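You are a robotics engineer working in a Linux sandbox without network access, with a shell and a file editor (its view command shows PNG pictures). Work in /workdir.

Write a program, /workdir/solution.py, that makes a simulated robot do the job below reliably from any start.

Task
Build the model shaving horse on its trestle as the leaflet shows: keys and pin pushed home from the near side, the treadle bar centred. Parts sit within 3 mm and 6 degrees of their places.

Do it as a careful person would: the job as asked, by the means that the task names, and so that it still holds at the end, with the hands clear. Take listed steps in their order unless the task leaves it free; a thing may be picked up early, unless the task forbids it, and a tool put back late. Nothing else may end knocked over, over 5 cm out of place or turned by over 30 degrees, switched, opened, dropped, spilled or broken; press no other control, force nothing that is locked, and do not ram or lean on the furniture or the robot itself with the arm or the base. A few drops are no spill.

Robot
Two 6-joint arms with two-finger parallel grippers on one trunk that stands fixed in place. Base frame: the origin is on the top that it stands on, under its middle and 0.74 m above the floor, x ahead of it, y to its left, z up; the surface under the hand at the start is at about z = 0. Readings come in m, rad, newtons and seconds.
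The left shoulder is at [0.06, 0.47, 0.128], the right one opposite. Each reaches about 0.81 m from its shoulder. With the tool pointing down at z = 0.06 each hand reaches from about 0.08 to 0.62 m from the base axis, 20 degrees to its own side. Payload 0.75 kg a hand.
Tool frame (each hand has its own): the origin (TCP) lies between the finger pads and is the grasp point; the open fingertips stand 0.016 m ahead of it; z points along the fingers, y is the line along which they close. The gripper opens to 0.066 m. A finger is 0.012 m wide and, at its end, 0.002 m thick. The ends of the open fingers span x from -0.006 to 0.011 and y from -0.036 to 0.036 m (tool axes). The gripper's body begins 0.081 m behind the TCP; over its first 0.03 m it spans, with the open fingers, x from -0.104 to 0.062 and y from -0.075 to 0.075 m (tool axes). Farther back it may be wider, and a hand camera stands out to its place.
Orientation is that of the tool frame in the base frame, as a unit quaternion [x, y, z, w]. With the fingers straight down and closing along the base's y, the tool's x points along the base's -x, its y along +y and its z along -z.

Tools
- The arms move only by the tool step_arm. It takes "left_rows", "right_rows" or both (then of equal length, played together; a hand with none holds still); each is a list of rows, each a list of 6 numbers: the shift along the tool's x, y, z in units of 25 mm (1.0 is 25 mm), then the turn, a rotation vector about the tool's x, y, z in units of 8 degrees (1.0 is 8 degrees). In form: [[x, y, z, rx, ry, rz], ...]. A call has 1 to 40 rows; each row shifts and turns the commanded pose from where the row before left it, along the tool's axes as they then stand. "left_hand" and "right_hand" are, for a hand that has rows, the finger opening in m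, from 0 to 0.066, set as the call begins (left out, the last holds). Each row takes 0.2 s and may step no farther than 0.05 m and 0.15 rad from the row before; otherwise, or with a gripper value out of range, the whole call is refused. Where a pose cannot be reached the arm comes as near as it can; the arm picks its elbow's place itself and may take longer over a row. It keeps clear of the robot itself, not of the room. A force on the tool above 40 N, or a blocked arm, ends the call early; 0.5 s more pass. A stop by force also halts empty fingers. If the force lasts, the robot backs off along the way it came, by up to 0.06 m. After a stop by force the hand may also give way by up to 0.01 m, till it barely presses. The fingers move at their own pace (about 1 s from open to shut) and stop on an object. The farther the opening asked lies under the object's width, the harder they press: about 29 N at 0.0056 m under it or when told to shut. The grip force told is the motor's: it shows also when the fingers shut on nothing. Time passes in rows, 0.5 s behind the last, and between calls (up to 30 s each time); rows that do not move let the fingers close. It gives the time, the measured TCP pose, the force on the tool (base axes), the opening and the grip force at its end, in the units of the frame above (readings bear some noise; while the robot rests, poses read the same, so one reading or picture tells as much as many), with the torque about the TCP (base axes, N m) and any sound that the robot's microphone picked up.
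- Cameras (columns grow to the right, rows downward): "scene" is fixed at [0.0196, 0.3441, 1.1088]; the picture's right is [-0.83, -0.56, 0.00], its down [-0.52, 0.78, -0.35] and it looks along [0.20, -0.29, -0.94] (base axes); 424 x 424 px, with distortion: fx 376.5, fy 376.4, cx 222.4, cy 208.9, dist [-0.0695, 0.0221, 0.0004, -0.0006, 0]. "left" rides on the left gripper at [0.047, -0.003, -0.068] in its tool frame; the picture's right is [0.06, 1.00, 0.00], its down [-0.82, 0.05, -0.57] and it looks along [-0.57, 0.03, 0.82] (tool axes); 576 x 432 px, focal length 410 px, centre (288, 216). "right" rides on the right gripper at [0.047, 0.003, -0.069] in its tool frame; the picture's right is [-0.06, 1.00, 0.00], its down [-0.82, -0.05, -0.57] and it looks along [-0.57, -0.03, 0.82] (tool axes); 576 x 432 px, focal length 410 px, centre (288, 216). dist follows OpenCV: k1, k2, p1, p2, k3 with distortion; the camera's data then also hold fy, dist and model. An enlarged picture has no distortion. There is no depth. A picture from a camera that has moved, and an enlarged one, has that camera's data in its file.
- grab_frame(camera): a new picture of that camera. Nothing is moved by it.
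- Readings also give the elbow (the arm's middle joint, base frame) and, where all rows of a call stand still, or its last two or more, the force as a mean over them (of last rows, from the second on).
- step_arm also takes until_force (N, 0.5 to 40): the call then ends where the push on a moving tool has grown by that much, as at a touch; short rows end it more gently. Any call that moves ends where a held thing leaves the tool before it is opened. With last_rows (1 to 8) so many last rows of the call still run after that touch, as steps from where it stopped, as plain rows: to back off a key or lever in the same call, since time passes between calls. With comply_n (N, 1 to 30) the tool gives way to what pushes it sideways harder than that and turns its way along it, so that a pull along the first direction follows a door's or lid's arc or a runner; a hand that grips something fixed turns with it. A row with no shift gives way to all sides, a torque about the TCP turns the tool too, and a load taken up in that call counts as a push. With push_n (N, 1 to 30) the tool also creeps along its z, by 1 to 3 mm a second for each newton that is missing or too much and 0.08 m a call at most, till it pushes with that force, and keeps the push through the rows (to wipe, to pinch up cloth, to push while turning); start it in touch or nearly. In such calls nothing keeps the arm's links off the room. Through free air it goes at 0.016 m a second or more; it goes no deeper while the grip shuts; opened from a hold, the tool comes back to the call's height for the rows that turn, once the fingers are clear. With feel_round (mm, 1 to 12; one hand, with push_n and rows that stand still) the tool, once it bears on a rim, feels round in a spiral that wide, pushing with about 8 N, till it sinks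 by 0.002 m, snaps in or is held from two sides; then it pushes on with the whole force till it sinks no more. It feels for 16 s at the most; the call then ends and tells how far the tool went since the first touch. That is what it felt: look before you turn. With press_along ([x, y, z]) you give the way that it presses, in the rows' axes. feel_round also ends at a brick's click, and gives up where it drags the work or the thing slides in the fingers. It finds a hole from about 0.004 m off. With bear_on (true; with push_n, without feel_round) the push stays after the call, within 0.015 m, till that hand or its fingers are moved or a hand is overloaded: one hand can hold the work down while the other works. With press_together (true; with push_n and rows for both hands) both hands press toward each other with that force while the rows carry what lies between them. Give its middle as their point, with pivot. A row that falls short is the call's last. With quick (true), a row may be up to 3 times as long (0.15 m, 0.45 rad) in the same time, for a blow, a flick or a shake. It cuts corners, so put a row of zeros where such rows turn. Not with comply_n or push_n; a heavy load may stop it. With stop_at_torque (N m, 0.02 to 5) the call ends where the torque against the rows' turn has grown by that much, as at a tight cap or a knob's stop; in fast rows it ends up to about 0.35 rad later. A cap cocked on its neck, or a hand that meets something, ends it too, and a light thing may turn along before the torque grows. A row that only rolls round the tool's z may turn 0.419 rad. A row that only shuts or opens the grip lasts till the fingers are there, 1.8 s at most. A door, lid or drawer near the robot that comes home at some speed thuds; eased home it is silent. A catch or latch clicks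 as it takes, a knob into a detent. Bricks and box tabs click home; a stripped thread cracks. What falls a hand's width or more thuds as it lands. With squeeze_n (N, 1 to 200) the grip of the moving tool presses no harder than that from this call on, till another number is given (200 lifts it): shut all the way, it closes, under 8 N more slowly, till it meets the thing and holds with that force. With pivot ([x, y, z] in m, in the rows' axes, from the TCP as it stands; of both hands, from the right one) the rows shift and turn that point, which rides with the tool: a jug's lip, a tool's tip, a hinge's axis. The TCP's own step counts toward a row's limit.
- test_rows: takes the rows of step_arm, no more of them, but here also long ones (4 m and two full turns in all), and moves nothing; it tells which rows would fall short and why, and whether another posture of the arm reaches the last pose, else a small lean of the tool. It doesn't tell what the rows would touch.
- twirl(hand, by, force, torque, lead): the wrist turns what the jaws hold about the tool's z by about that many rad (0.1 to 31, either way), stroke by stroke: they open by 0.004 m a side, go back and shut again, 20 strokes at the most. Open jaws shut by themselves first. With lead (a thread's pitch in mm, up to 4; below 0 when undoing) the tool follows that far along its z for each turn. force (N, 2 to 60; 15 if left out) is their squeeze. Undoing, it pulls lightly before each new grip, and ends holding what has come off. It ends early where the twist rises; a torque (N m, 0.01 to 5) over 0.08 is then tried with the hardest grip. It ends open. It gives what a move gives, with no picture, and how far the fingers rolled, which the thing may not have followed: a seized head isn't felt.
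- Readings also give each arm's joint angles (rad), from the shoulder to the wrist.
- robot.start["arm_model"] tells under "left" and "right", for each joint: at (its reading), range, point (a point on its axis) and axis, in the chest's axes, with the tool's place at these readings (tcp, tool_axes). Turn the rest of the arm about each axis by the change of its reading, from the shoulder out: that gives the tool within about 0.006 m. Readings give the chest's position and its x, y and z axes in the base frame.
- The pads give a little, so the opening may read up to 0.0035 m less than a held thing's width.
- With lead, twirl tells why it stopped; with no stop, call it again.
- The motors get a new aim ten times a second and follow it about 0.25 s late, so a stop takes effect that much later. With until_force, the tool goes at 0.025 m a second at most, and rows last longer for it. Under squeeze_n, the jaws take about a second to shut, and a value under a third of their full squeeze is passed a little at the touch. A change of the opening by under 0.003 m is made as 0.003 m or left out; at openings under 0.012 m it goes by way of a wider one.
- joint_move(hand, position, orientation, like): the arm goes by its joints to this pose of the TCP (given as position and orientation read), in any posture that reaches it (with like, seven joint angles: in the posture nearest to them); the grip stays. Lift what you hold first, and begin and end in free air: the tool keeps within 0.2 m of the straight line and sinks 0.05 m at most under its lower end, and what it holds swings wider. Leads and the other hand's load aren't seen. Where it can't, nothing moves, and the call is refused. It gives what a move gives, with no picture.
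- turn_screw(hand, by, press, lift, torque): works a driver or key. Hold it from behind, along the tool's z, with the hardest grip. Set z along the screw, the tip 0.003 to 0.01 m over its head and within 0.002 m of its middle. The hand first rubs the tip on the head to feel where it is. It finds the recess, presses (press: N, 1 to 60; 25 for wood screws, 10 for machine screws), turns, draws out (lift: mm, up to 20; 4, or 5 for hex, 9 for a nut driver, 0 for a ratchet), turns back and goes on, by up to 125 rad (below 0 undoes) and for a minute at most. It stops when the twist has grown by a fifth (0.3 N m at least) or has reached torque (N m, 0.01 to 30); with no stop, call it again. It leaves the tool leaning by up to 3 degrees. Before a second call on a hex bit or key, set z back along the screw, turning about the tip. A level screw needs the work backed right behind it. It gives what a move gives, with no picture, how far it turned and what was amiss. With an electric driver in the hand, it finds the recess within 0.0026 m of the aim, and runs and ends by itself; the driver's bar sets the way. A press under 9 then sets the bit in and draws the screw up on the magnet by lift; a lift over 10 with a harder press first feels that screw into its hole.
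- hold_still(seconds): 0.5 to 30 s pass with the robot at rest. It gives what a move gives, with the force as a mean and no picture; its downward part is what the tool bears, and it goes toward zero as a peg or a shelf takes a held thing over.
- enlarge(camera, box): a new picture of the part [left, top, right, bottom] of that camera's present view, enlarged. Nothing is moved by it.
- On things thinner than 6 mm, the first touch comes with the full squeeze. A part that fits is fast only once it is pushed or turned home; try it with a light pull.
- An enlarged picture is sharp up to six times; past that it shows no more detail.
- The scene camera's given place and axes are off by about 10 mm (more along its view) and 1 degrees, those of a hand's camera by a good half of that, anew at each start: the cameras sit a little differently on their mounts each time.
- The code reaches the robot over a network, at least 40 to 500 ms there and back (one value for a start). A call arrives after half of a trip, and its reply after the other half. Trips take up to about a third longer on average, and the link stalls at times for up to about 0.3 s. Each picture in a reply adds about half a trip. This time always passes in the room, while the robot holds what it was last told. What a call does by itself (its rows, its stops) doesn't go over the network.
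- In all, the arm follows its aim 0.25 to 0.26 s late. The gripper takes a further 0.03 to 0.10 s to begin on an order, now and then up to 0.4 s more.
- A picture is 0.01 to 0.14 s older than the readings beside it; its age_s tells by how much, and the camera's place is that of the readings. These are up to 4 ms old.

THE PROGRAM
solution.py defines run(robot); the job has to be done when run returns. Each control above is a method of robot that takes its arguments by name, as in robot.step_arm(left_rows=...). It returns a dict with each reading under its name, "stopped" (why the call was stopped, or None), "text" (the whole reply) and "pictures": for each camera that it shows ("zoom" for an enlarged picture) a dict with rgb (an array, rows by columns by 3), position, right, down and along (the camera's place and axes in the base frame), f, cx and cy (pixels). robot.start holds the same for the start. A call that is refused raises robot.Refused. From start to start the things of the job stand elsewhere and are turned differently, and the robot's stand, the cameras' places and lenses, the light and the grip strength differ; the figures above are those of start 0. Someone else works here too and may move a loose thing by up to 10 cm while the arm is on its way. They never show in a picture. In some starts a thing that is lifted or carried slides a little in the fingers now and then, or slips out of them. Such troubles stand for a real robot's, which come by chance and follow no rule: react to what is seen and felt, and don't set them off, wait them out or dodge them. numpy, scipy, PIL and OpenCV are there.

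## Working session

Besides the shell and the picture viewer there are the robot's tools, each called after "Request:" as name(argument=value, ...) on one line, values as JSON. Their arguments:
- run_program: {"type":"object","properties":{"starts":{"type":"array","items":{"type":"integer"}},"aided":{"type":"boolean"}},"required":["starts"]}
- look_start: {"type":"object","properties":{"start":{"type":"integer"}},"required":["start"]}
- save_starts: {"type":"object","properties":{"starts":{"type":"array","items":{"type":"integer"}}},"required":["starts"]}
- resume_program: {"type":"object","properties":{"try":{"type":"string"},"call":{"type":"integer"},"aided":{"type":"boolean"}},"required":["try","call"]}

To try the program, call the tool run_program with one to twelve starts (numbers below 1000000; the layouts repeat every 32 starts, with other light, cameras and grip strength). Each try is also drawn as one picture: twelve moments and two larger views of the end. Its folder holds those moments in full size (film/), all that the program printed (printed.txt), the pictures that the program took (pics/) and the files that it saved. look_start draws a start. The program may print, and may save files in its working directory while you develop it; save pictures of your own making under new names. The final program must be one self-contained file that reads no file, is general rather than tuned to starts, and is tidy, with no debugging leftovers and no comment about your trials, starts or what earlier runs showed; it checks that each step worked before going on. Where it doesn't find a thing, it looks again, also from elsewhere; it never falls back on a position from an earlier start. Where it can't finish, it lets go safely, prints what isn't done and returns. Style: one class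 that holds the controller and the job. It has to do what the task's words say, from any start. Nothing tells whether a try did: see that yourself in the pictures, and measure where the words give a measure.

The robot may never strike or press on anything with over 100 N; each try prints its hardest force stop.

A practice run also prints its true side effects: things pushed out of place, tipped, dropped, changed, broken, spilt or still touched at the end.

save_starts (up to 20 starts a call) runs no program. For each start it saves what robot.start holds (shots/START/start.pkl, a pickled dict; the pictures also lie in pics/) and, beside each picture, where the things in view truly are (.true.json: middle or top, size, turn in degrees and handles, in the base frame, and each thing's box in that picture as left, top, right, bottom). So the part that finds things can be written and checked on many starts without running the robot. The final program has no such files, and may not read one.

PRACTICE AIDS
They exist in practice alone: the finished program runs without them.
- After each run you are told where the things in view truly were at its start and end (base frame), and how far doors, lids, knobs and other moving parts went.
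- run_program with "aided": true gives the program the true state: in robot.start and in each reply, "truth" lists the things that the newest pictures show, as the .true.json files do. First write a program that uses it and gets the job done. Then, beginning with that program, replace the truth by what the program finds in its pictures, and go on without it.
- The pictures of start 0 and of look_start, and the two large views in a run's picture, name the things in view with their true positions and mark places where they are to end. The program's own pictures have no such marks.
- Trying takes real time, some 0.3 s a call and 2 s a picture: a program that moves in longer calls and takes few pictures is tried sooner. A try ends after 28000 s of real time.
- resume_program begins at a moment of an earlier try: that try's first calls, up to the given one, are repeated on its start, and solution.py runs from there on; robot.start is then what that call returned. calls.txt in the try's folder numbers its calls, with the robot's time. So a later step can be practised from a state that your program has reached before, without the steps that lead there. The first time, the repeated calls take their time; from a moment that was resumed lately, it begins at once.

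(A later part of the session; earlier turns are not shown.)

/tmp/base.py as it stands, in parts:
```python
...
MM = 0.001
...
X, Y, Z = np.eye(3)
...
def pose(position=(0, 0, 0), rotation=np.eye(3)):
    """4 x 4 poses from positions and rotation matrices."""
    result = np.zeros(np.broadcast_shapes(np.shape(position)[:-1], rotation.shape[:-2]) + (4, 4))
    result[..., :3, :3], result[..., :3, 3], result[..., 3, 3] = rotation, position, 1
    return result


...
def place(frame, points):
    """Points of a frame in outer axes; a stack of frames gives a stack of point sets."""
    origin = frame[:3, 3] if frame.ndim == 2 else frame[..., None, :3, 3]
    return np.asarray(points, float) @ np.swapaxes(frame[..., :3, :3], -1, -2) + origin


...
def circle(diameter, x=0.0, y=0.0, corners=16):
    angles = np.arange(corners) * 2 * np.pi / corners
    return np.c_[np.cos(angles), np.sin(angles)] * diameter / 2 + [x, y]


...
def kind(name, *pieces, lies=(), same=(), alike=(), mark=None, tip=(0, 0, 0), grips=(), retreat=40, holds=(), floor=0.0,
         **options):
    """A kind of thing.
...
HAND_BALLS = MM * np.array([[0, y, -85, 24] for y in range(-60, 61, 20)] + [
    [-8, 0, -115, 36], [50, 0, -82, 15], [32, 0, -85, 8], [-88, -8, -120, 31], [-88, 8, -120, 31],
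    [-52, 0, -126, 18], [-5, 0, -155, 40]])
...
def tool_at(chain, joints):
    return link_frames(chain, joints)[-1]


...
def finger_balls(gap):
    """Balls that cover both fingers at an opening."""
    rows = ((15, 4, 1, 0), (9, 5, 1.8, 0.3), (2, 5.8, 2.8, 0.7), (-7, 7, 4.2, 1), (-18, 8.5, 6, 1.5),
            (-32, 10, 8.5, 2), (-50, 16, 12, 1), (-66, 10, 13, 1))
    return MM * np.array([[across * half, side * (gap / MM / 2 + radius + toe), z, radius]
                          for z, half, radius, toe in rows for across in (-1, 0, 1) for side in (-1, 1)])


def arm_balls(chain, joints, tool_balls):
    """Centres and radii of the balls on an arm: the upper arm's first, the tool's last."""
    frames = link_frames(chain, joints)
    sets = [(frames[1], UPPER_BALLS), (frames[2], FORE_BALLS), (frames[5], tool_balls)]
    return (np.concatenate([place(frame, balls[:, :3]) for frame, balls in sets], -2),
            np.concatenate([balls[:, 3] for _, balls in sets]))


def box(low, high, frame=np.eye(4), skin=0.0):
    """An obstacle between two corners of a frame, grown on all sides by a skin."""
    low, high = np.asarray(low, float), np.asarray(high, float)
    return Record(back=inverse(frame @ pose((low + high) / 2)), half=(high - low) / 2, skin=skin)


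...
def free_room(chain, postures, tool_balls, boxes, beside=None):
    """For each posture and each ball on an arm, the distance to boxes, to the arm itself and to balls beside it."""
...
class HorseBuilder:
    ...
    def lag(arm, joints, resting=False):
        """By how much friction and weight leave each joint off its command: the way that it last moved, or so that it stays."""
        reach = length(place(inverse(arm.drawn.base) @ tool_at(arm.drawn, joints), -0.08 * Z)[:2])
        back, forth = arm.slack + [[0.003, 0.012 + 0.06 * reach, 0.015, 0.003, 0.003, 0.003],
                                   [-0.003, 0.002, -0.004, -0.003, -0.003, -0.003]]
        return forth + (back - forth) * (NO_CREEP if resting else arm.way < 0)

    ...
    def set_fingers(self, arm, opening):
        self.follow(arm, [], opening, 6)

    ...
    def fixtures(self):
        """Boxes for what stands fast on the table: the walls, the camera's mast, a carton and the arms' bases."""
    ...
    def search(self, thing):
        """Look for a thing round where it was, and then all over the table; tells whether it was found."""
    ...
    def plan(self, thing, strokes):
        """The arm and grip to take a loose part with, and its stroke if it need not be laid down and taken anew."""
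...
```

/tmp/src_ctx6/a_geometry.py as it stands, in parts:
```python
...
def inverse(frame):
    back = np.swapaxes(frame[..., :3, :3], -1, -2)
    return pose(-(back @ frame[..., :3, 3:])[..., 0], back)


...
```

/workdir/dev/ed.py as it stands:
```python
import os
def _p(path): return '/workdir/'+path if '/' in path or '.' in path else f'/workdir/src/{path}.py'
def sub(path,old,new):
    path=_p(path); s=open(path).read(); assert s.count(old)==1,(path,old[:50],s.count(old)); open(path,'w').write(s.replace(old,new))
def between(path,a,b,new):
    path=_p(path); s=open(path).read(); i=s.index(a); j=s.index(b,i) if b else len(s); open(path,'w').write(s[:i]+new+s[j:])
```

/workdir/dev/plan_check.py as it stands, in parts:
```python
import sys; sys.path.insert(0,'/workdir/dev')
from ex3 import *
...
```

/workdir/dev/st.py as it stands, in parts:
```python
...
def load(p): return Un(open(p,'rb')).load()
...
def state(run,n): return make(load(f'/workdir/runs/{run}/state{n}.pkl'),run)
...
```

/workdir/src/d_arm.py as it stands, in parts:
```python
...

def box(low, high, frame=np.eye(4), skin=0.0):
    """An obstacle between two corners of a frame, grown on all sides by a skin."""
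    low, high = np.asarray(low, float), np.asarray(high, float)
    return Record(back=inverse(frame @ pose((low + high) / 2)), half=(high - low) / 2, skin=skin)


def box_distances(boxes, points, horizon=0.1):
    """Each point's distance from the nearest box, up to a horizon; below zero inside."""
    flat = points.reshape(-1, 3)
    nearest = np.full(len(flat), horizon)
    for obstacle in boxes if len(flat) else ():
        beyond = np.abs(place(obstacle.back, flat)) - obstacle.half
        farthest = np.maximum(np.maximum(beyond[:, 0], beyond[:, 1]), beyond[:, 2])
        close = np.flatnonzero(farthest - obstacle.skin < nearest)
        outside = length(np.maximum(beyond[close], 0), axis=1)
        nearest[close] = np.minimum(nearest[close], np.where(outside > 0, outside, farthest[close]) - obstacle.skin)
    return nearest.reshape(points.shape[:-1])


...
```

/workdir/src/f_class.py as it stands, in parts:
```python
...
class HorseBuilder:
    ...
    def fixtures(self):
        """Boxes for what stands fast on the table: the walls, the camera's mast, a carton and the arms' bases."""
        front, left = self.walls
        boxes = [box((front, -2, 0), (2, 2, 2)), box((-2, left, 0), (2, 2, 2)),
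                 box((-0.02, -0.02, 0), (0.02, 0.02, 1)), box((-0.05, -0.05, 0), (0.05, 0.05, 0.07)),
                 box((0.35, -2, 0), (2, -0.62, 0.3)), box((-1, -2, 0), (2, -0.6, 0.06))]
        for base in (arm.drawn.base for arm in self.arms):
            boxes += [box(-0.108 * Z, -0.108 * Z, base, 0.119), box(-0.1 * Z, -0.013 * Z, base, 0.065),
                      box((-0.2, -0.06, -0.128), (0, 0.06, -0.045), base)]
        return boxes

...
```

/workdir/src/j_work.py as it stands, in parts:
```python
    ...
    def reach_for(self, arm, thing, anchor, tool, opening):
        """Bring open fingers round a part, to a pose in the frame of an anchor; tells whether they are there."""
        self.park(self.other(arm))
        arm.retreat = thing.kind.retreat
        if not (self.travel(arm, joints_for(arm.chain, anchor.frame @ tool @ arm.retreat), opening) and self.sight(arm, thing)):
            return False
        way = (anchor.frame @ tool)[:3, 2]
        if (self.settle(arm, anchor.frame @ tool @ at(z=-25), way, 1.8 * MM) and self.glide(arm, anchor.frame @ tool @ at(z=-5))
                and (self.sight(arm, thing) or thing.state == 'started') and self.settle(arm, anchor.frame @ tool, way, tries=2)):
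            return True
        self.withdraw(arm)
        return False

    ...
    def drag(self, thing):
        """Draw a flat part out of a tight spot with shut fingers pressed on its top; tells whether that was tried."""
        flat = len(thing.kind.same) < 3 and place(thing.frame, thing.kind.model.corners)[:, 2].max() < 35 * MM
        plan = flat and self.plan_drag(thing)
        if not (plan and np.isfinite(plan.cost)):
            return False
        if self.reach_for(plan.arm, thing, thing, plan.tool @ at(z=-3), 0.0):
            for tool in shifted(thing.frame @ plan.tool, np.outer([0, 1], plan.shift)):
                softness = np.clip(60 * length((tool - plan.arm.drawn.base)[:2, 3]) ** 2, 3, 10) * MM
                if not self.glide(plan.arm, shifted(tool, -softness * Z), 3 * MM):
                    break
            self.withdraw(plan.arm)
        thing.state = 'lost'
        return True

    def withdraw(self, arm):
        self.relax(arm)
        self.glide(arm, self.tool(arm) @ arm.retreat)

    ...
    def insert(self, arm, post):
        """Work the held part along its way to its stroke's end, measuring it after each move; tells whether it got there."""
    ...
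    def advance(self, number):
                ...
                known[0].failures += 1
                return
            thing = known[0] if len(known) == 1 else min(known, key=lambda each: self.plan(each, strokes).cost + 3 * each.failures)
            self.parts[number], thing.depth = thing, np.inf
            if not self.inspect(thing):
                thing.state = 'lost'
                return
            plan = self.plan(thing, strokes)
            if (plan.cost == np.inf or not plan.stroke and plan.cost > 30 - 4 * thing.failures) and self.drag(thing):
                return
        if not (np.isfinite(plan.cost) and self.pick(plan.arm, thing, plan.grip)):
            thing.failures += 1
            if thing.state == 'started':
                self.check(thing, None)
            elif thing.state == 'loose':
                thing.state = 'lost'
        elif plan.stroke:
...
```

```bash
cd /workdir && cat > /tmp/pr.py <<'E'
import sys,re; sys.path.insert(0,'/workdir/dev')
from st import *
e=state('042_start240',1341) if os.path.exists('/workdir/runs/042_start240/state1341.pkl') else None
D=[]
for s in (3,12,9,26):
    n,g,out=pickle.load(open(f'/workdir/runs/043_start{s}/probe.pkl','rb')); a=e.arms[n=='right']
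    for q,t in out:
        m=re.search(r'short: row ([\d, ]+)',t)
        rows=[int(x) for x in m[1].replace(',',' ').split()] if m else []
        if rows and rows[0]<=4: continue
        if m and 'body' not in t: continue
        k=rows[0]-4 if rows else len(q)
        D.append(Record(a=a,g=g,q=q,k=k,bad=bool(rows),t=t,rows=rows))
E
cat > /tmp/t.py <<'E'
exec(open('/tmp/pr.py').read())
print(len(D),[d.t for d in D if d.bad][:3])
im=np.full((800,1600,3),255,np.uint8)
for d in D:
    q=d.q[min(d.k,len(d.q)-1)]; T=inverse(d.a.drawn.base)@tool_at(d.a.drawn,q); p=T[:3,3]; r=np.hypot(*p[:2]); z=p[2]+.128
    c=(0,0,255) if d.bad else (0,160,0)
    if d.bad and d.g<0.03: c=(255,0,0)
    cv2.circle(im,(int(r*3000),int(780-z*3000)),3,c,-1)
    cv2.circle(im,(int(900+p[0]*2000),int(400-p[1]*2000*-d.a.side)),3,c,-1)
for v in (0.05,.1,.15,.2,.25): cv2.line(im,(int(v*3000),0),(int(v*3000),800),(200,200,200)); cv2.line(im,(0,int(780-v*3000)),(800,int(780-v*3000)),(200,200,200))
cv2.imwrite('/tmp/m.png',im)
E
OMP_NUM_THREADS=1 timeout 300 python3 /tmp/t.py
```

```text
2400 ["right hand would fall short: row 38 (row 38: the arm would meet the robot's body; short by 0.008 m and 0.0 rad; no clear posture reaches the last pose from here)", "right hand would fall short: row 27, 28, 29, 30, 31, 32, 33, 34, 35, 36, 37, 38 (row 27: the arm would meet the robot's body; short by 0.005 m and 0.0 rad; no clear posture reaches the last pose from here)", "right hand would fall short: row 32, 33, 34, 35, 36, 37, 38 (row 32: the arm would meet the robot's body; short by 0.007 m and 0.0 rad; no clear posture reaches the last pose from here)"]
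```

View /tmp/m.png

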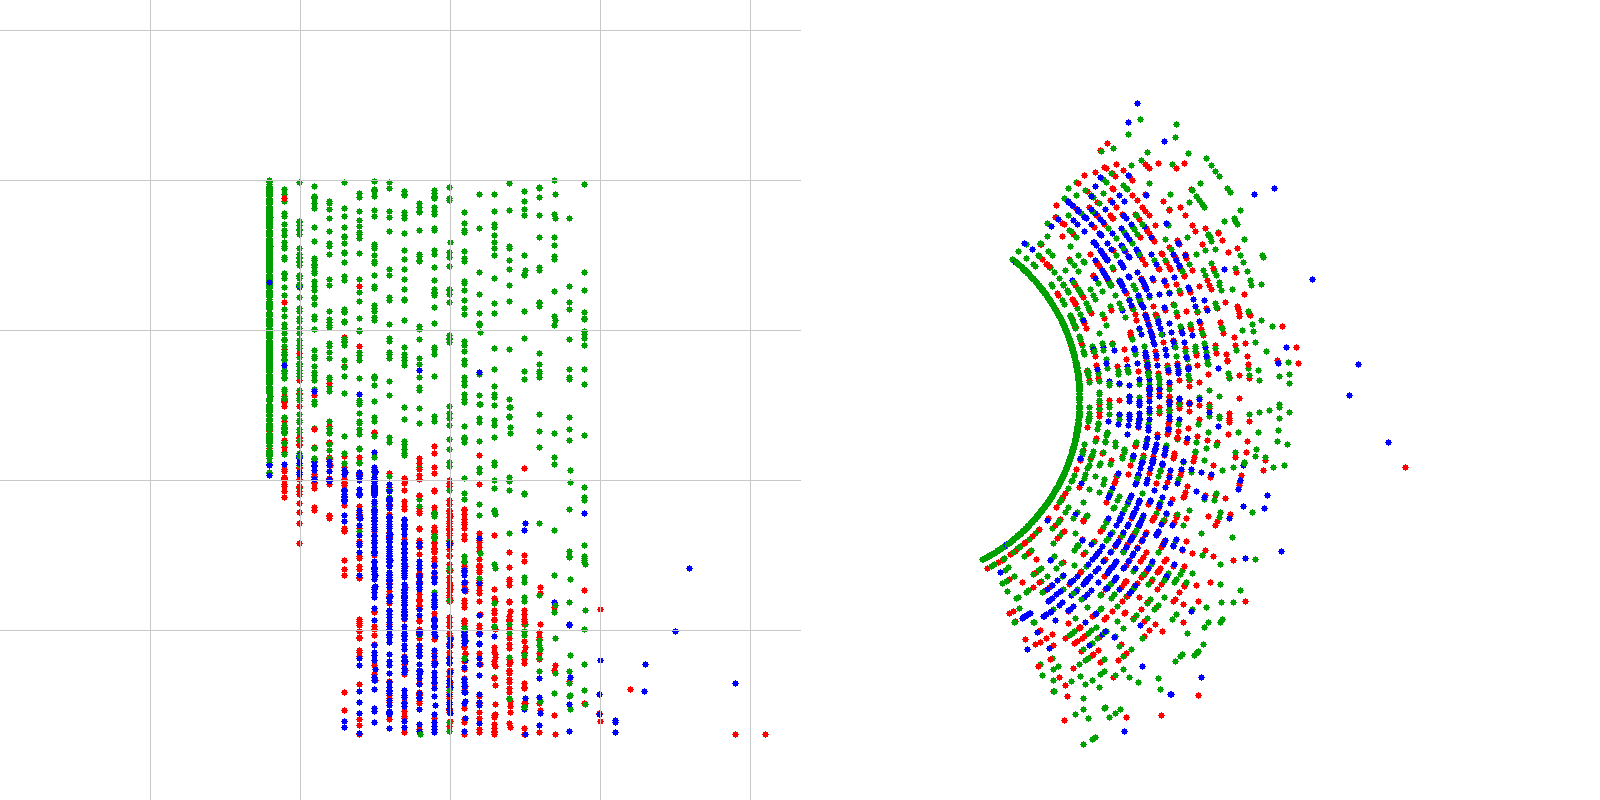

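```bash
cd /workdir && cat > /tmp/t.py <<'E'
exec(open('/tmp/pr.py').read())
from scipy.optimize import minimize
P=[];Y=[]
for d in D:
    balls=np.r_[HAND_BALLS,finger_balls(d.g)]
    for k,y in ((d.k-1,0),(d.k,1)) if d.bad else ((len(d.q)-1,0),):
        c,r=arm_balls(d.a.drawn,d.q[k],balls); c=place(inverse(d.a.drawn.base),c)+[0,0,.128]; c[:,1]*=d.a.side
        P.append(np.c_[c,r][5:]); Y.append(y)
P=np.array(P);Y=np.array(Y); print(len(Y),Y.sum())
def cyl(p,P=P):
    R,H,sk,x0=p[:4]; u=np.hypot(P[...,0]-x0,P[...,1])-R; v=P[...,2]-H
    return (np.where((u>0)|(v>0),np.hypot(np.maximum(u,0),np.maximum(v,0)),np.maximum(u,v))-sk-P[...,3])
def bx(p,P=P):
    a,b,H,sk=p[:4]; B=np.stack([P[...,0]-a,np.abs(P[...,1])-b,P[...,2]-H],-1)
    return np.where(B.max(-1)>0,length(np.maximum(B,0),axis=-1),B.max(-1))-sk-P[...,3]
def old(p,P=P):
    return length(P[...,:3]-[0,0,0.02],axis=-1)-p[0]-P[...,3]
for nm,f,p0 in (('old',old,[.119]),('cyl',cyl,[.1,.08,0.01,0]),('box',bx,[.1,.1,.08,.01])):
    def loss(p):
        m=f(p).min(1)*(1-2*Y); return np.mean(np.minimum(np.logaddexp(0,-m/0.002),6))
    r=minimize(loss,p0,method='Nelder-Mead',options=dict(xatol=1e-4,fatol=1e-4,maxfev=500)); m=f(r.x).min(1)
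    print(nm,r.x*1e3,r.fun,'bad pct',np.percentile(m[Y==1],[5,25,50,75,90,95,99])*1e3,'ok pct',np.percentile(m[Y==0],[1,5,10,25])*1e3)
    if nm=='cyl': pc=r.x
m=cyl(pc); k=np.where((Y==1)&(m.min(1)>0.006))[0]; print(len(k))
for i in k[:25]: j=m[i].argmin(); print(j+5,P[i,j]*1e3,round(m[i,j]*1e3,1), P[i,-48+7,:3]*1e3)
E
OMP_NUM_THREADS=1 timeout 500 python3 /tmp/t.py
```

```text
3477 1077
old [123.65] 0.9950153953975017 bad pct [-18.64  -6.88  -0.71   3.82   7.33   8.91  18.  ] ok pct [-20.19 -12.78  -8.16   0.27]
cyl [110.28  82.37   4.37   0.15] 0.5018614532361215 bad pct [-8.97 -4.41 -1.5   1.5   4.15 11.05 40.3 ] ok pct [-6.43 -3.25 -1.23  2.72]
box [72.28 48.11 59.81 38.4 ] 0.6282806982784056 bad pct [-10.15  -5.06  -1.18   2.52   6.61  11.03  33.9 ] ok pct [-9.3  -4.93 -2.17  2.61]
81
31 [105.08 -35.63 130.62   1.  ] 42.9 [110.38 -39.21 139.41]
30 [66.55  3.72 97.34  1.  ] 9.6 [135.41  -0.32 108.85]
27 [ 88.1    5.03 117.65   1.  ] 29.9 [ 84.41   7.59 121.9 ]
30 [108.99  79.93 109.     1.  ] 31.0 [ 42.48  73.97 129.8 ]
26 [ 61.86 -35.53  96.27   1.  ] 8.5 [106.86 -88.19  99.97]
26 [115.91 -42.55  85.14   1.  ] 8.0 [ 54.56 -20.99 109.3 ]
31 [ 97.19 -85.    81.5    1.  ] 13.3 [ 99.47 -92.06  89.45]
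37 [112.37 -55.77  85.36   1.8 ] 9.2 [117.35 -63.47  89.36]
50 [123.05 -32.79  87.17   6.  ] 7.2 [  82.27 -101.18   97.93]
31 [114.43 -43.56  66.37   1.  ] 6.6 [121.65 -47.77  73.33]
31 [ 32.28  63.04 100.27   1.  ] 12.5 [ 30.84  72.   106.27]
49 [131.51  -6.71  98.32   4.2 ] 18.0 [143.23 -22.78  94.51]
57 [111.35 -66.57  86.04   8.5 ] 6.8 [111.36 -75.98  44.95]
23 [ 53.6  -64.77 125.09  31.  ] 7.3 [162.96 -78.69  15.04]
30 [ 61.04 -23.44  99.89   1.  ] 12.1 [124.24 -53.02 104.69]
30 [ 70.14 -39.48  98.75   1.  ] 11.0 [136.06 -54.45 116.68]
31 [ 48.66  83.17 129.76   1.  ] 42.0 [ 46.14  86.26 139.87]
31 [ 57.48 -25.97 105.33   1.  ] 17.6 [ 53.81 -19.16 112.97]
31 [ 65.72 -11.65  95.36   1.  ] 7.6 [ 68.69  -3.26 101.6 ]
30 [ 68.96 -76.09 153.02   1.  ] 65.3 [138.07 -68.36 160.51]
31 [ 56.34  24.28 102.2    1.  ] 14.5 [ 54.74  33.2  108.22]
30 [105.85 -48.92 100.41   1.  ] 13.7 [ 59.94  -1.13 122.77]
30 [ 49.36 -79.38 102.43   1.  ] 14.7 [ 109.47 -111.59  117.93]
30 [ 75.76 -18.28 127.12   1.  ] 39.4 [140.23   7.72 134.78]
26 [117.42 -33.44  89.68   1.  ] 8.4 [ 50.66 -31.21 108.37]
```

```bash
cd /workdir && cat > /tmp/e.py <<'E'
import sys; sys.path.insert(0,'/workdir/dev')
from ed import *
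sub('d_arm','''def box(low, high, frame=np.eye(4), skin=0.0):
    """An obstacle between two corners of a frame, grown on all sides by a skin."""
    low, high = np.asarray(low, float), np.asarray(high, float)
    return Record(back=inverse(frame @ pose((low + high) / 2)), half=(high - low) / 2, skin=skin)
''','''def box(low, high, frame=np.eye(4), skin=0.0, drum=False):
    """An obstacle between two corners of a frame, round about its z if it is a drum, and grown on all sides by a skin."""
    low, high = np.asarray(low, float), np.asarray(high, float)
    return Record(back=inverse(frame @ pose((low + high) / 2)), half=(high - low) / 2, skin=skin, drum=drum)
''')
sub('d_arm','''        beyond = np.abs(place(obstacle.back, flat)) - obstacle.half
''','''        local = np.abs(place(obstacle.back, flat))
        if obstacle.drum:
            local[:, 0], local[:, 1] = np.hypot(local[:, 0], local[:, 1]), 0
        beyond = local - obstacle.half
''')
sub('f_class',"box(-0.108 * Z, -0.108 * Z, base, 0.119), box(-0.1 * Z, -0.013 * Z, base, 0.065),","box((-0.11, -0.11, -1), (0.11, 0.11, -0.046), base, 0.007, True), box(-0.1 * Z, -0.013 * Z, base, 0.065),")
E
python3 /tmp/e.py; cat > /tmp/t.py <<'E'
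exec(open('/tmp/pr.py').read())
B=e.fixtures()[-6:]
R=[]
for d in D:
    balls=np.r_[HAND_BALLS,finger_balls(d.g)]
    k=d.k if d.bad else len(d.q)-1
    r=free_room(d.a.drawn,d.q[k][None],balls,B)[0]; r[:2]=1
    R.append((d.bad,r.min(),r.argmin(),d.q[k],d.g,r[12:26].min()))
m=np.array([r[1] for r in R]); Y=np.array([r[0] for r in R])
print(np.percentile(m[Y],[50,75,90,95,97,99])*1e3,np.percentile(m[~Y],[1,5,10,25,50])*1e3)
for r in R:
    if r[0] and r[1]>0.004: print(round(r[1]*1e3,1),r[2],r[3],r[4],round(r[5]*1e3,1))
for run,n in (('042_start240',1341),('039_start196',1369),('039_start205',1110)):
    e=state(run,n)
    for a in e.arms:
        for q in a.troubles:
            r=free_room(a.chain,q[None],np.r_[HAND_BALLS,finger_balls(.066 if '240' in run else .024)],e.fixtures()[-6:])[0]; r[:2]=1; print(run,q,round(r.min()*1e3,1),r.argmin())
E
OMP_NUM_THREADS=1 timeout 500 python3 /tmp/t.py
```

```text
[-4.61 -1.62  0.4   1.45  1.99  3.34] [-11.6   -4.11  -0.     8.11  19.55]
14.6 54 [ 0.57 -0.95  2.59 -0.42  1.76  1.61] 0.066 28.2
4.4 31 [ 0.33 -0.31  2.57 -0.37  1.58  1.72] 0.066 29.1
4.6 57 [-0.38 -0.33  2.57 -0.15  1.04 -1.68] 0.066 30.4
14.8 66 [ 0.77 -0.76  2.63 -0.64  1.82  2.2 ] 0.066 26.4
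10.3 55 [ 0.31 -0.78  2.61 -0.46  1.71  1.78] 0.066 28.6
10.5 51 [-0.3  -0.79  2.57  0.46  1.82  1.1 ] 0.066 37.2
10.5 66 [-0.56 -0.72  2.65  0.6   1.71 -1.99] 0.066 24.0
4.4 57 [-0.7  -0.2   2.53 -0.11  1.12  2.34] 0.066 25.7
19.7 44 [ 1.26 -0.79  2.51 -0.54  2.   -0.36] 0.066 39.3
6.7 18 [-0.7  -0.88  2.64  0.51  1.97 -0.58] 0.02 6.7
042_start240 [ 0.34 -0.47  1.74 -0.04  1.49 -0.09] 52.0 4
042_start240 [-0.65 -0.27  2.51  0.21  1.22  0.52] 11.7 54
042_start240 [-0.68 -0.24  2.51  0.24  1.21  0.51] 13.1 60
042_start240 [-0.67 -0.23  2.51  0.25  1.19  0.53] 11.9 60
042_start240 [-0.63 -0.31  2.51  0.27  1.23  0.53] 13.4 54
042_start240 [-0.62 -0.32  2.52  0.24  1.2   0.52] 14.4 54
042_start240 [-0.62 -0.32  2.51  0.23  1.23 -2.5 ] 16.6 51
042_start240 [-0.66 -0.27  2.49  0.27  1.26 -2.57] 17.3 51
042_start240 [-0.48 -0.38  2.55  0.19  1.13 -2.24] 15.2 57
042_start240 [-0.54 -0.4   2.55  0.21  1.14 -2.46] 17.1 51
039_start196 [ 0.2  -0.18  2.16 -0.01  1.08  1.72] 52.0 4
039_start196 [ 1.3   0.3   1.62 -0.44  0.44  1.85] 52.0 4
039_start196 [ 0.02 -0.05  2.55  0.27  1.16  0.65] 1.9 12
039_start196 [ 0.5  -0.36  2.52 -0.09  1.2   1.22] 17.1 48
039_start196 [ 0.36 -0.33  2.51  0.01  1.2  -1.95] 21.2 51
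039_start196 [ 0.71 -0.2   2.59 -0.12  1.02  0.44] 13.6 66
039_start196 [ 0.57 -0.19  2.58 -0.01  1.05 -0.59] 7.0 67
039_start196 [ 0.88 -0.17  2.59 -0.26  1.07  1.87] 8.6 64
039_start196 [ 0.39 -0.14  2.56  0.09  1.11  2.71] 19.5 62
039_start196 [ 0.61 -0.38  2.5  -0.07  1.24 -1.14] 20.8 43
039_start196 [ 0.5  -0.31  2.49 -0.02  1.22  1.92] 25.9 44
039_start196 [ 0.55 -0.15  2.55 -0.01  1.1  -2.68] 14.7 63
039_start196 [ 0.83 -0.05  2.52 -0.18  1.16 -1.55] 6.8 27
039_start205 [ 0.58 -0.27  2.56 -0.37  1.17  2.48] 20.0 57
039_start205 [0.87 0.49 0.5  0.37 1.72 2.53] 52.0 4
```

```bash
cd /workdir && cat > /tmp/t.py <<'E'
import sys,re; sys.path.insert(0,'/workdir/dev')
from st import *
for run,n in (('042_start240',1341),('039_start196',1369),('039_start205',1110),('037_start158',None)):
    if n is None: n=max(int(re.findall(r'state(\d+)',f)[0]) for f in glob.glob(f'/workdir/runs/{run}/state*.pkl'))
    e=state(run,n)
    for a in e.arms:
        print(a.name,a.chain.offsets*1e3,(a.chain.base-a.drawn.base)[:3,3]*1e3,a.chain.flange[:3,3]*1e3,a.slack[:,1:3].ravel()*1e3)
        for q in a.troubles:
            if q[2]<2.3: continue
            b=np.r_[HAND_BALLS,finger_balls(.066 if '240' in run else .024)]; o=[]
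            a.way=np.ones(6)
            for ch,qq in ((a.chain,q),(a.drawn,q),(a.drawn,q-e.lag(a,q))):
                r=free_room(ch,qq[None],b,e.fixtures()[-6:])[0]; r[:2]=1; o.append(round(r.min()*1e3,1))
            print(run,q,o)
E
OMP_NUM_THREADS=1 timeout 500 python3 /tmp/t.py | sed 's/np.float64//g'; grep "robot's body" runs/042_start240/log.txt | cut -c60-200
```

```text
left [  2.56  -5.22   3.99 -22.49 -46.89  17.04] [-0.13  1.39  1.69] [ 3.14 -0.45 -0.67] [-1.21  0.04 -2.99  1.01]
right [ -7.45  -6.71   4.07  51.99 -49.59  21.78] [ 0.13 -1.39  1.  ] [ 4.27  0.31 -1.91] [-5.46 14.81 -8.1   0.95]
042_start240 [-0.65 -0.27  2.51  0.21  1.22  0.52] [(11.7), (6.5), (3.5)]
042_start240 [-0.68 -0.24  2.51  0.24  1.21  0.51] [(13.1), (7.9), (5.0)]
042_start240 [-0.67 -0.23  2.51  0.25  1.19  0.53] [(11.9), (6.8), (4.1)]
042_start240 [-0.63 -0.31  2.51  0.27  1.23  0.53] [(13.4), (6.3), (3.6)]
042_start240 [-0.62 -0.32  2.52  0.24  1.2   0.52] [(14.4), (8.4), (5.4)]
042_start240 [-0.62 -0.32  2.51  0.23  1.23 -2.5 ] [(16.6), (6.4), (3.7)]
042_start240 [-0.66 -0.27  2.49  0.27  1.26 -2.57] [(17.3), (6.5), (3.9)]
042_start240 [-0.48 -0.38  2.55  0.19  1.13 -2.24] [(15.2), (4.7), (1.8)]
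042_start240 [-0.54 -0.4   2.55  0.21  1.14 -2.46] [(17.1), (6.6), (3.6)]
left [ 11.97  -5.92  -4.31 -80.55  23.54 -25.17] [-0.26  0.22  1.09] [ 3.18 -0.09 -0.47] [-4.98  2.36 -1.76  1.14]
right [ -8.45  -8.14 -16.69  55.64  31.62 -13.18] [ 0.26 -0.22  0.76] [ 3.42  0.14 -0.04] [-1.82 -0.13 -5.69 -2.48]
039_start196 [ 0.02 -0.05  2.55  0.27  1.16  0.65] [(1.9), (-2.0), (-4.3)]
039_start196 [ 0.5  -0.36  2.52 -0.09  1.2   1.22] [(17.1), (18.6), (15.6)]
039_start196 [ 0.36 -0.33  2.51  0.01  1.2  -1.95] [(21.2), (18.7), (15.9)]
039_start196 [ 0.71 -0.2   2.59 -0.12  1.02  0.44] [(13.6), (13.4), (11.2)]
039_start196 [ 0.57 -0.19  2.58 -0.01  1.05 -0.59] [(7.0), (7.4), (4.8)]
039_start196 [ 0.88 -0.17  2.59 -0.26  1.07  1.87] [(8.6), (7.4), (5.8)]
039_start196 [ 0.39 -0.14  2.56  0.09  1.11  2.71] [(19.5), (12.6), (10.2)]
039_start196 [ 0.61 -0.38  2.5  -0.07  1.24 -1.14] [(20.8), (22.5), (19.6)]
039_start196 [ 0.5  -0.31  2.49 -0.02  1.22  1.92] [(25.9), (23.8), (20.9)]
039_start196 [ 0.55 -0.15  2.55 -0.01  1.1  -2.68] [(14.7), (11.2), (8.5)]
039_start196 [ 0.83 -0.05  2.52 -0.18  1.16 -1.55] [(6.8), (8.9), (5.5)]
left [ -5.94   4.74  -9.1   57.27 -24.57 -13.87] [0.1  1.17 2.38] [ 3.31 -0.12  0.41] [-0.09 -2.48  0.55  2.79]
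039_start205 [ 0.58 -0.27  2.56 -0.37  1.17  2.48] [(20.0), (17.4), (16.4)]
right [  0.03   1.35  -4.72 -29.39   2.08   0.45] [-0.1  -1.17  0.94] [ 3.28  0.24 -0.18] [-1.14 -6.08  6.25  0.56]
left [-11.59   5.03  -6.05  62.61   1.13  -4.24] [0.23 1.22 1.33] [3.33 0.01 0.14] [-9.81  2.49 -1.43  8.28]
right [  5.06   2.6  -10.76 -31.3   -4.46   0.3 ] [-0.23 -1.22  1.  ] [ 3.6 -0.  -0.2] [-0.1  -5.5   0.21  1.39]
far as the arm can: row 14 (row 14: the arm would meet the robot's body; short by 0.006 m and 0.087 rad)
far as the arm can: row 14 (row 14: the arm would meet the robot's body; short by 0.004 m and 0.017 rad)
far as the arm can: row 1 (row 1: the arm would meet the robot's body; short by 0.007 m and 0.017 rad)
far as the arm can: row 18 (row 18: the arm would meet the robot's body; short by 0.018 m and 0.07 rad)
far as the arm can: row 21 (row 21: the arm would meet the robot's body; short by 0.004 m and 0.017 rad)
far as the arm can: row 32 (row 32: the arm would meet the robot's body; short by 0.012 m and 0.052 rad)
far as the arm can: row 16 (row 16: the arm would meet the robot's body; short by 0.011 m and 0.017 rad)
far as the arm can: row 15 (row 15: the arm would meet the robot's body; short by 0.007 m and 0.052 rad)
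far as the arm can: row 19 (row 19: the arm would meet the robot's body; short by 0.015 m and 0.052 rad)
```

```bash
cd /workdir && cat > /tmp/e.py <<'E'
import sys; sys.path.insert(0,'/workdir/dev')
from ed import *
sub('f_class',"base, 0.007, True), box(-0.1 * Z, -0.013 * Z, base, 0.065),\n                      box(","base, 0.012, True),\n                      box(-0.1 * Z, -0.013 * Z, base, 0.065), box(")
sub('j_work','''        arm.retreat = thing.kind.retreat
''','''        arm.retreat = thing.kind.retreat
        if opening < arm.gap - 5 * MM:
            self.set_fingers(arm, opening)
''')
sub('j_work',"            if (plan.cost == np.inf or not plan.stroke and plan.cost > 30 - 4 * thing.failures) and self.drag(thing):","            if plan.cost > 30 - 4.5 * thing.failures and self.drag(thing):")
sub('j_work','''            self.withdraw(plan.arm)
        thing.state = 'lost'
''','''            self.withdraw(plan.arm)
            thing.failures //= 2
        thing.state = 'lost'
''')
E
python3 /tmp/e.py; cat dev/pl.py | head -50
```

```text
"""Offline planner check on the true layouts: pl.py n..."""
from st import *
import json,time
NAMES={'trestle':TRESTLE,'leaflet':LEAFLET,'bridge':BRIDGE,'block':BLOCK,'rest':PIN_REST,'lever':LEVER,'board':SEAT,'head':HEAD,'pad':PAD,'riser':RISER,'bar':BAR,'pin':PIN,'key':KEY}
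def truth_solids(T):
    out=[]
    for t in T:
        k=NAMES.get(t['name'].split()[-1])
        if k is None or (k is LEAFLET and t['centre'][1]<-0.5): continue
        R=spin(Z,t['yaw']*DEG)
        if k is KEY: R=R@KEY_SLOPE[:3,:3]
        if k is RISER and t['tilt']>20: R=R@spin(Y,np.pi/2)
        out.append((k,pose(np.array(t['centre'])-R@k.model.middle,R),t))
    return out
def known(n):
    start=pickle.load(open(f'/workdir/shots/{n}/start.pkl','rb')); th={}
    for c in ('scene','left','right'):
        for t in json.load(open(f'/workdir/shots/{n}/pics/000_{c}.true.json'))['things']: th[t['name']+str(t['centre'])]=t
    e=HorseBuilder(Record(start=start)); e.unexplored=[]; S=truth_solids(th.values()); e.walls=np.array([0.72,0.62])
    for t in e.things:
        c=[s for s in S if s[0] is t.kind]
        if c: t.frame=c[0][1]; S=[s for s in S if s is not c[0]]
    T={t.kind.name:t for t in e.things}
    if T['lever'].frame is None: T['lever'].frame=T['slotted block'].frame@at(60,0,8)
    if T['leaflet'].frame is not None: e.walls[0]=T['leaflet'].frame[0,3]+0.11
    e.walls[0]=max(e.walls[0],max(t.frame[0,3] for t in e.standing())+0.06)
    return e
def walk(e,upto=99,say=lambda *a:None):
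    for k,st in enumerate(LEAFLET_STEPS[:upto],1):
        ths=sorted([t for t in e.things if t.kind is st.kind and t.state=='loose'],key=lambda t:t.frame is None); th=ths[0]
        th=say(k,st,ths) or th
        th.frame=e.parts[st.on].frame@st.seat; th.state='built'; e.parts[k]=th; th.stroke=Record(step=st,home=0,side=1)
if __name__=='__main__':
  for n in map(int,sys.argv[1:]):
    e=known(n); o=[]; t0=time.time()
    def say(k,st,ths):
        ths=[t for t in ths if t.frame is not None]
        if not ths: return
        fin=e.first_strokes(ths[0],st); ps=[e.plan(t,fin) for t in ths]; i=np.argmin([p.cost for p in ps]); p,th=ps[i],ths[i]
        s=f"{k}{st.kind.name[:3]}:{p.arm.name[0]}{p.cost:.0f}"+('R' if p.stroke is None else '')
        g=min(x.costs.min() for x in fin)
        if g>7: s=f'**GOAL{g:.0f}'+s
        if p.stroke is not None and p.stroke.end>0 and st.kind is KEY: s="**pause"+s
        elif p.stroke is not None and p.stroke.end>0:
            th.stroke,th.depth=p.stroke,p.stroke.end; s+=f'[{p.stroke.side}'
            while th.depth>0:
                th.frame=e.on_way(th.stroke,th.depth); q=e.plan_onward(th,st); s+=f' {q.arm.name[0]}{q.stroke.end*1000:.0f}/{q.cost:.0f}'; th.depth=q.stroke.end
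                if not np.isfinite(q.cost): s='**'+s; break
            s+=']'
        if not np.isfinite(p.cost): s='**'+s
```

```bash
cd /workdir && cat mk.sh && wc -l src/*.py && ls runs | tail -5
```

```text
#!/bin/bash
# mk.sh            -> final solution.py;  mk.sh "opts" -> dev build with hooks
cd /workdir; cat src/*.py > solution.py
if [ $# -gt 0 ]; then printf '\nimport sys; sys.path.insert(0,"/workdir/dev"); import hook; hook.install(globals(),dict(%s))\n' "$1" >> solution.py; fi
timeout 100 python3 -c "exec(open('solution.py').read())"
   239 src/a_geometry.py
   140 src/b_models.py
   243 src/c_vision.py
   167 src/c_vision2.py
   226 src/d_arm.py
   294 src/f_class.py
   268 src/g_survey.py
   168 src/h_plan.py
   212 src/i_measure.py
   335 src/j_work.py
  2292 total
042_start240
043_start12
043_start26
043_start3
043_start9
```

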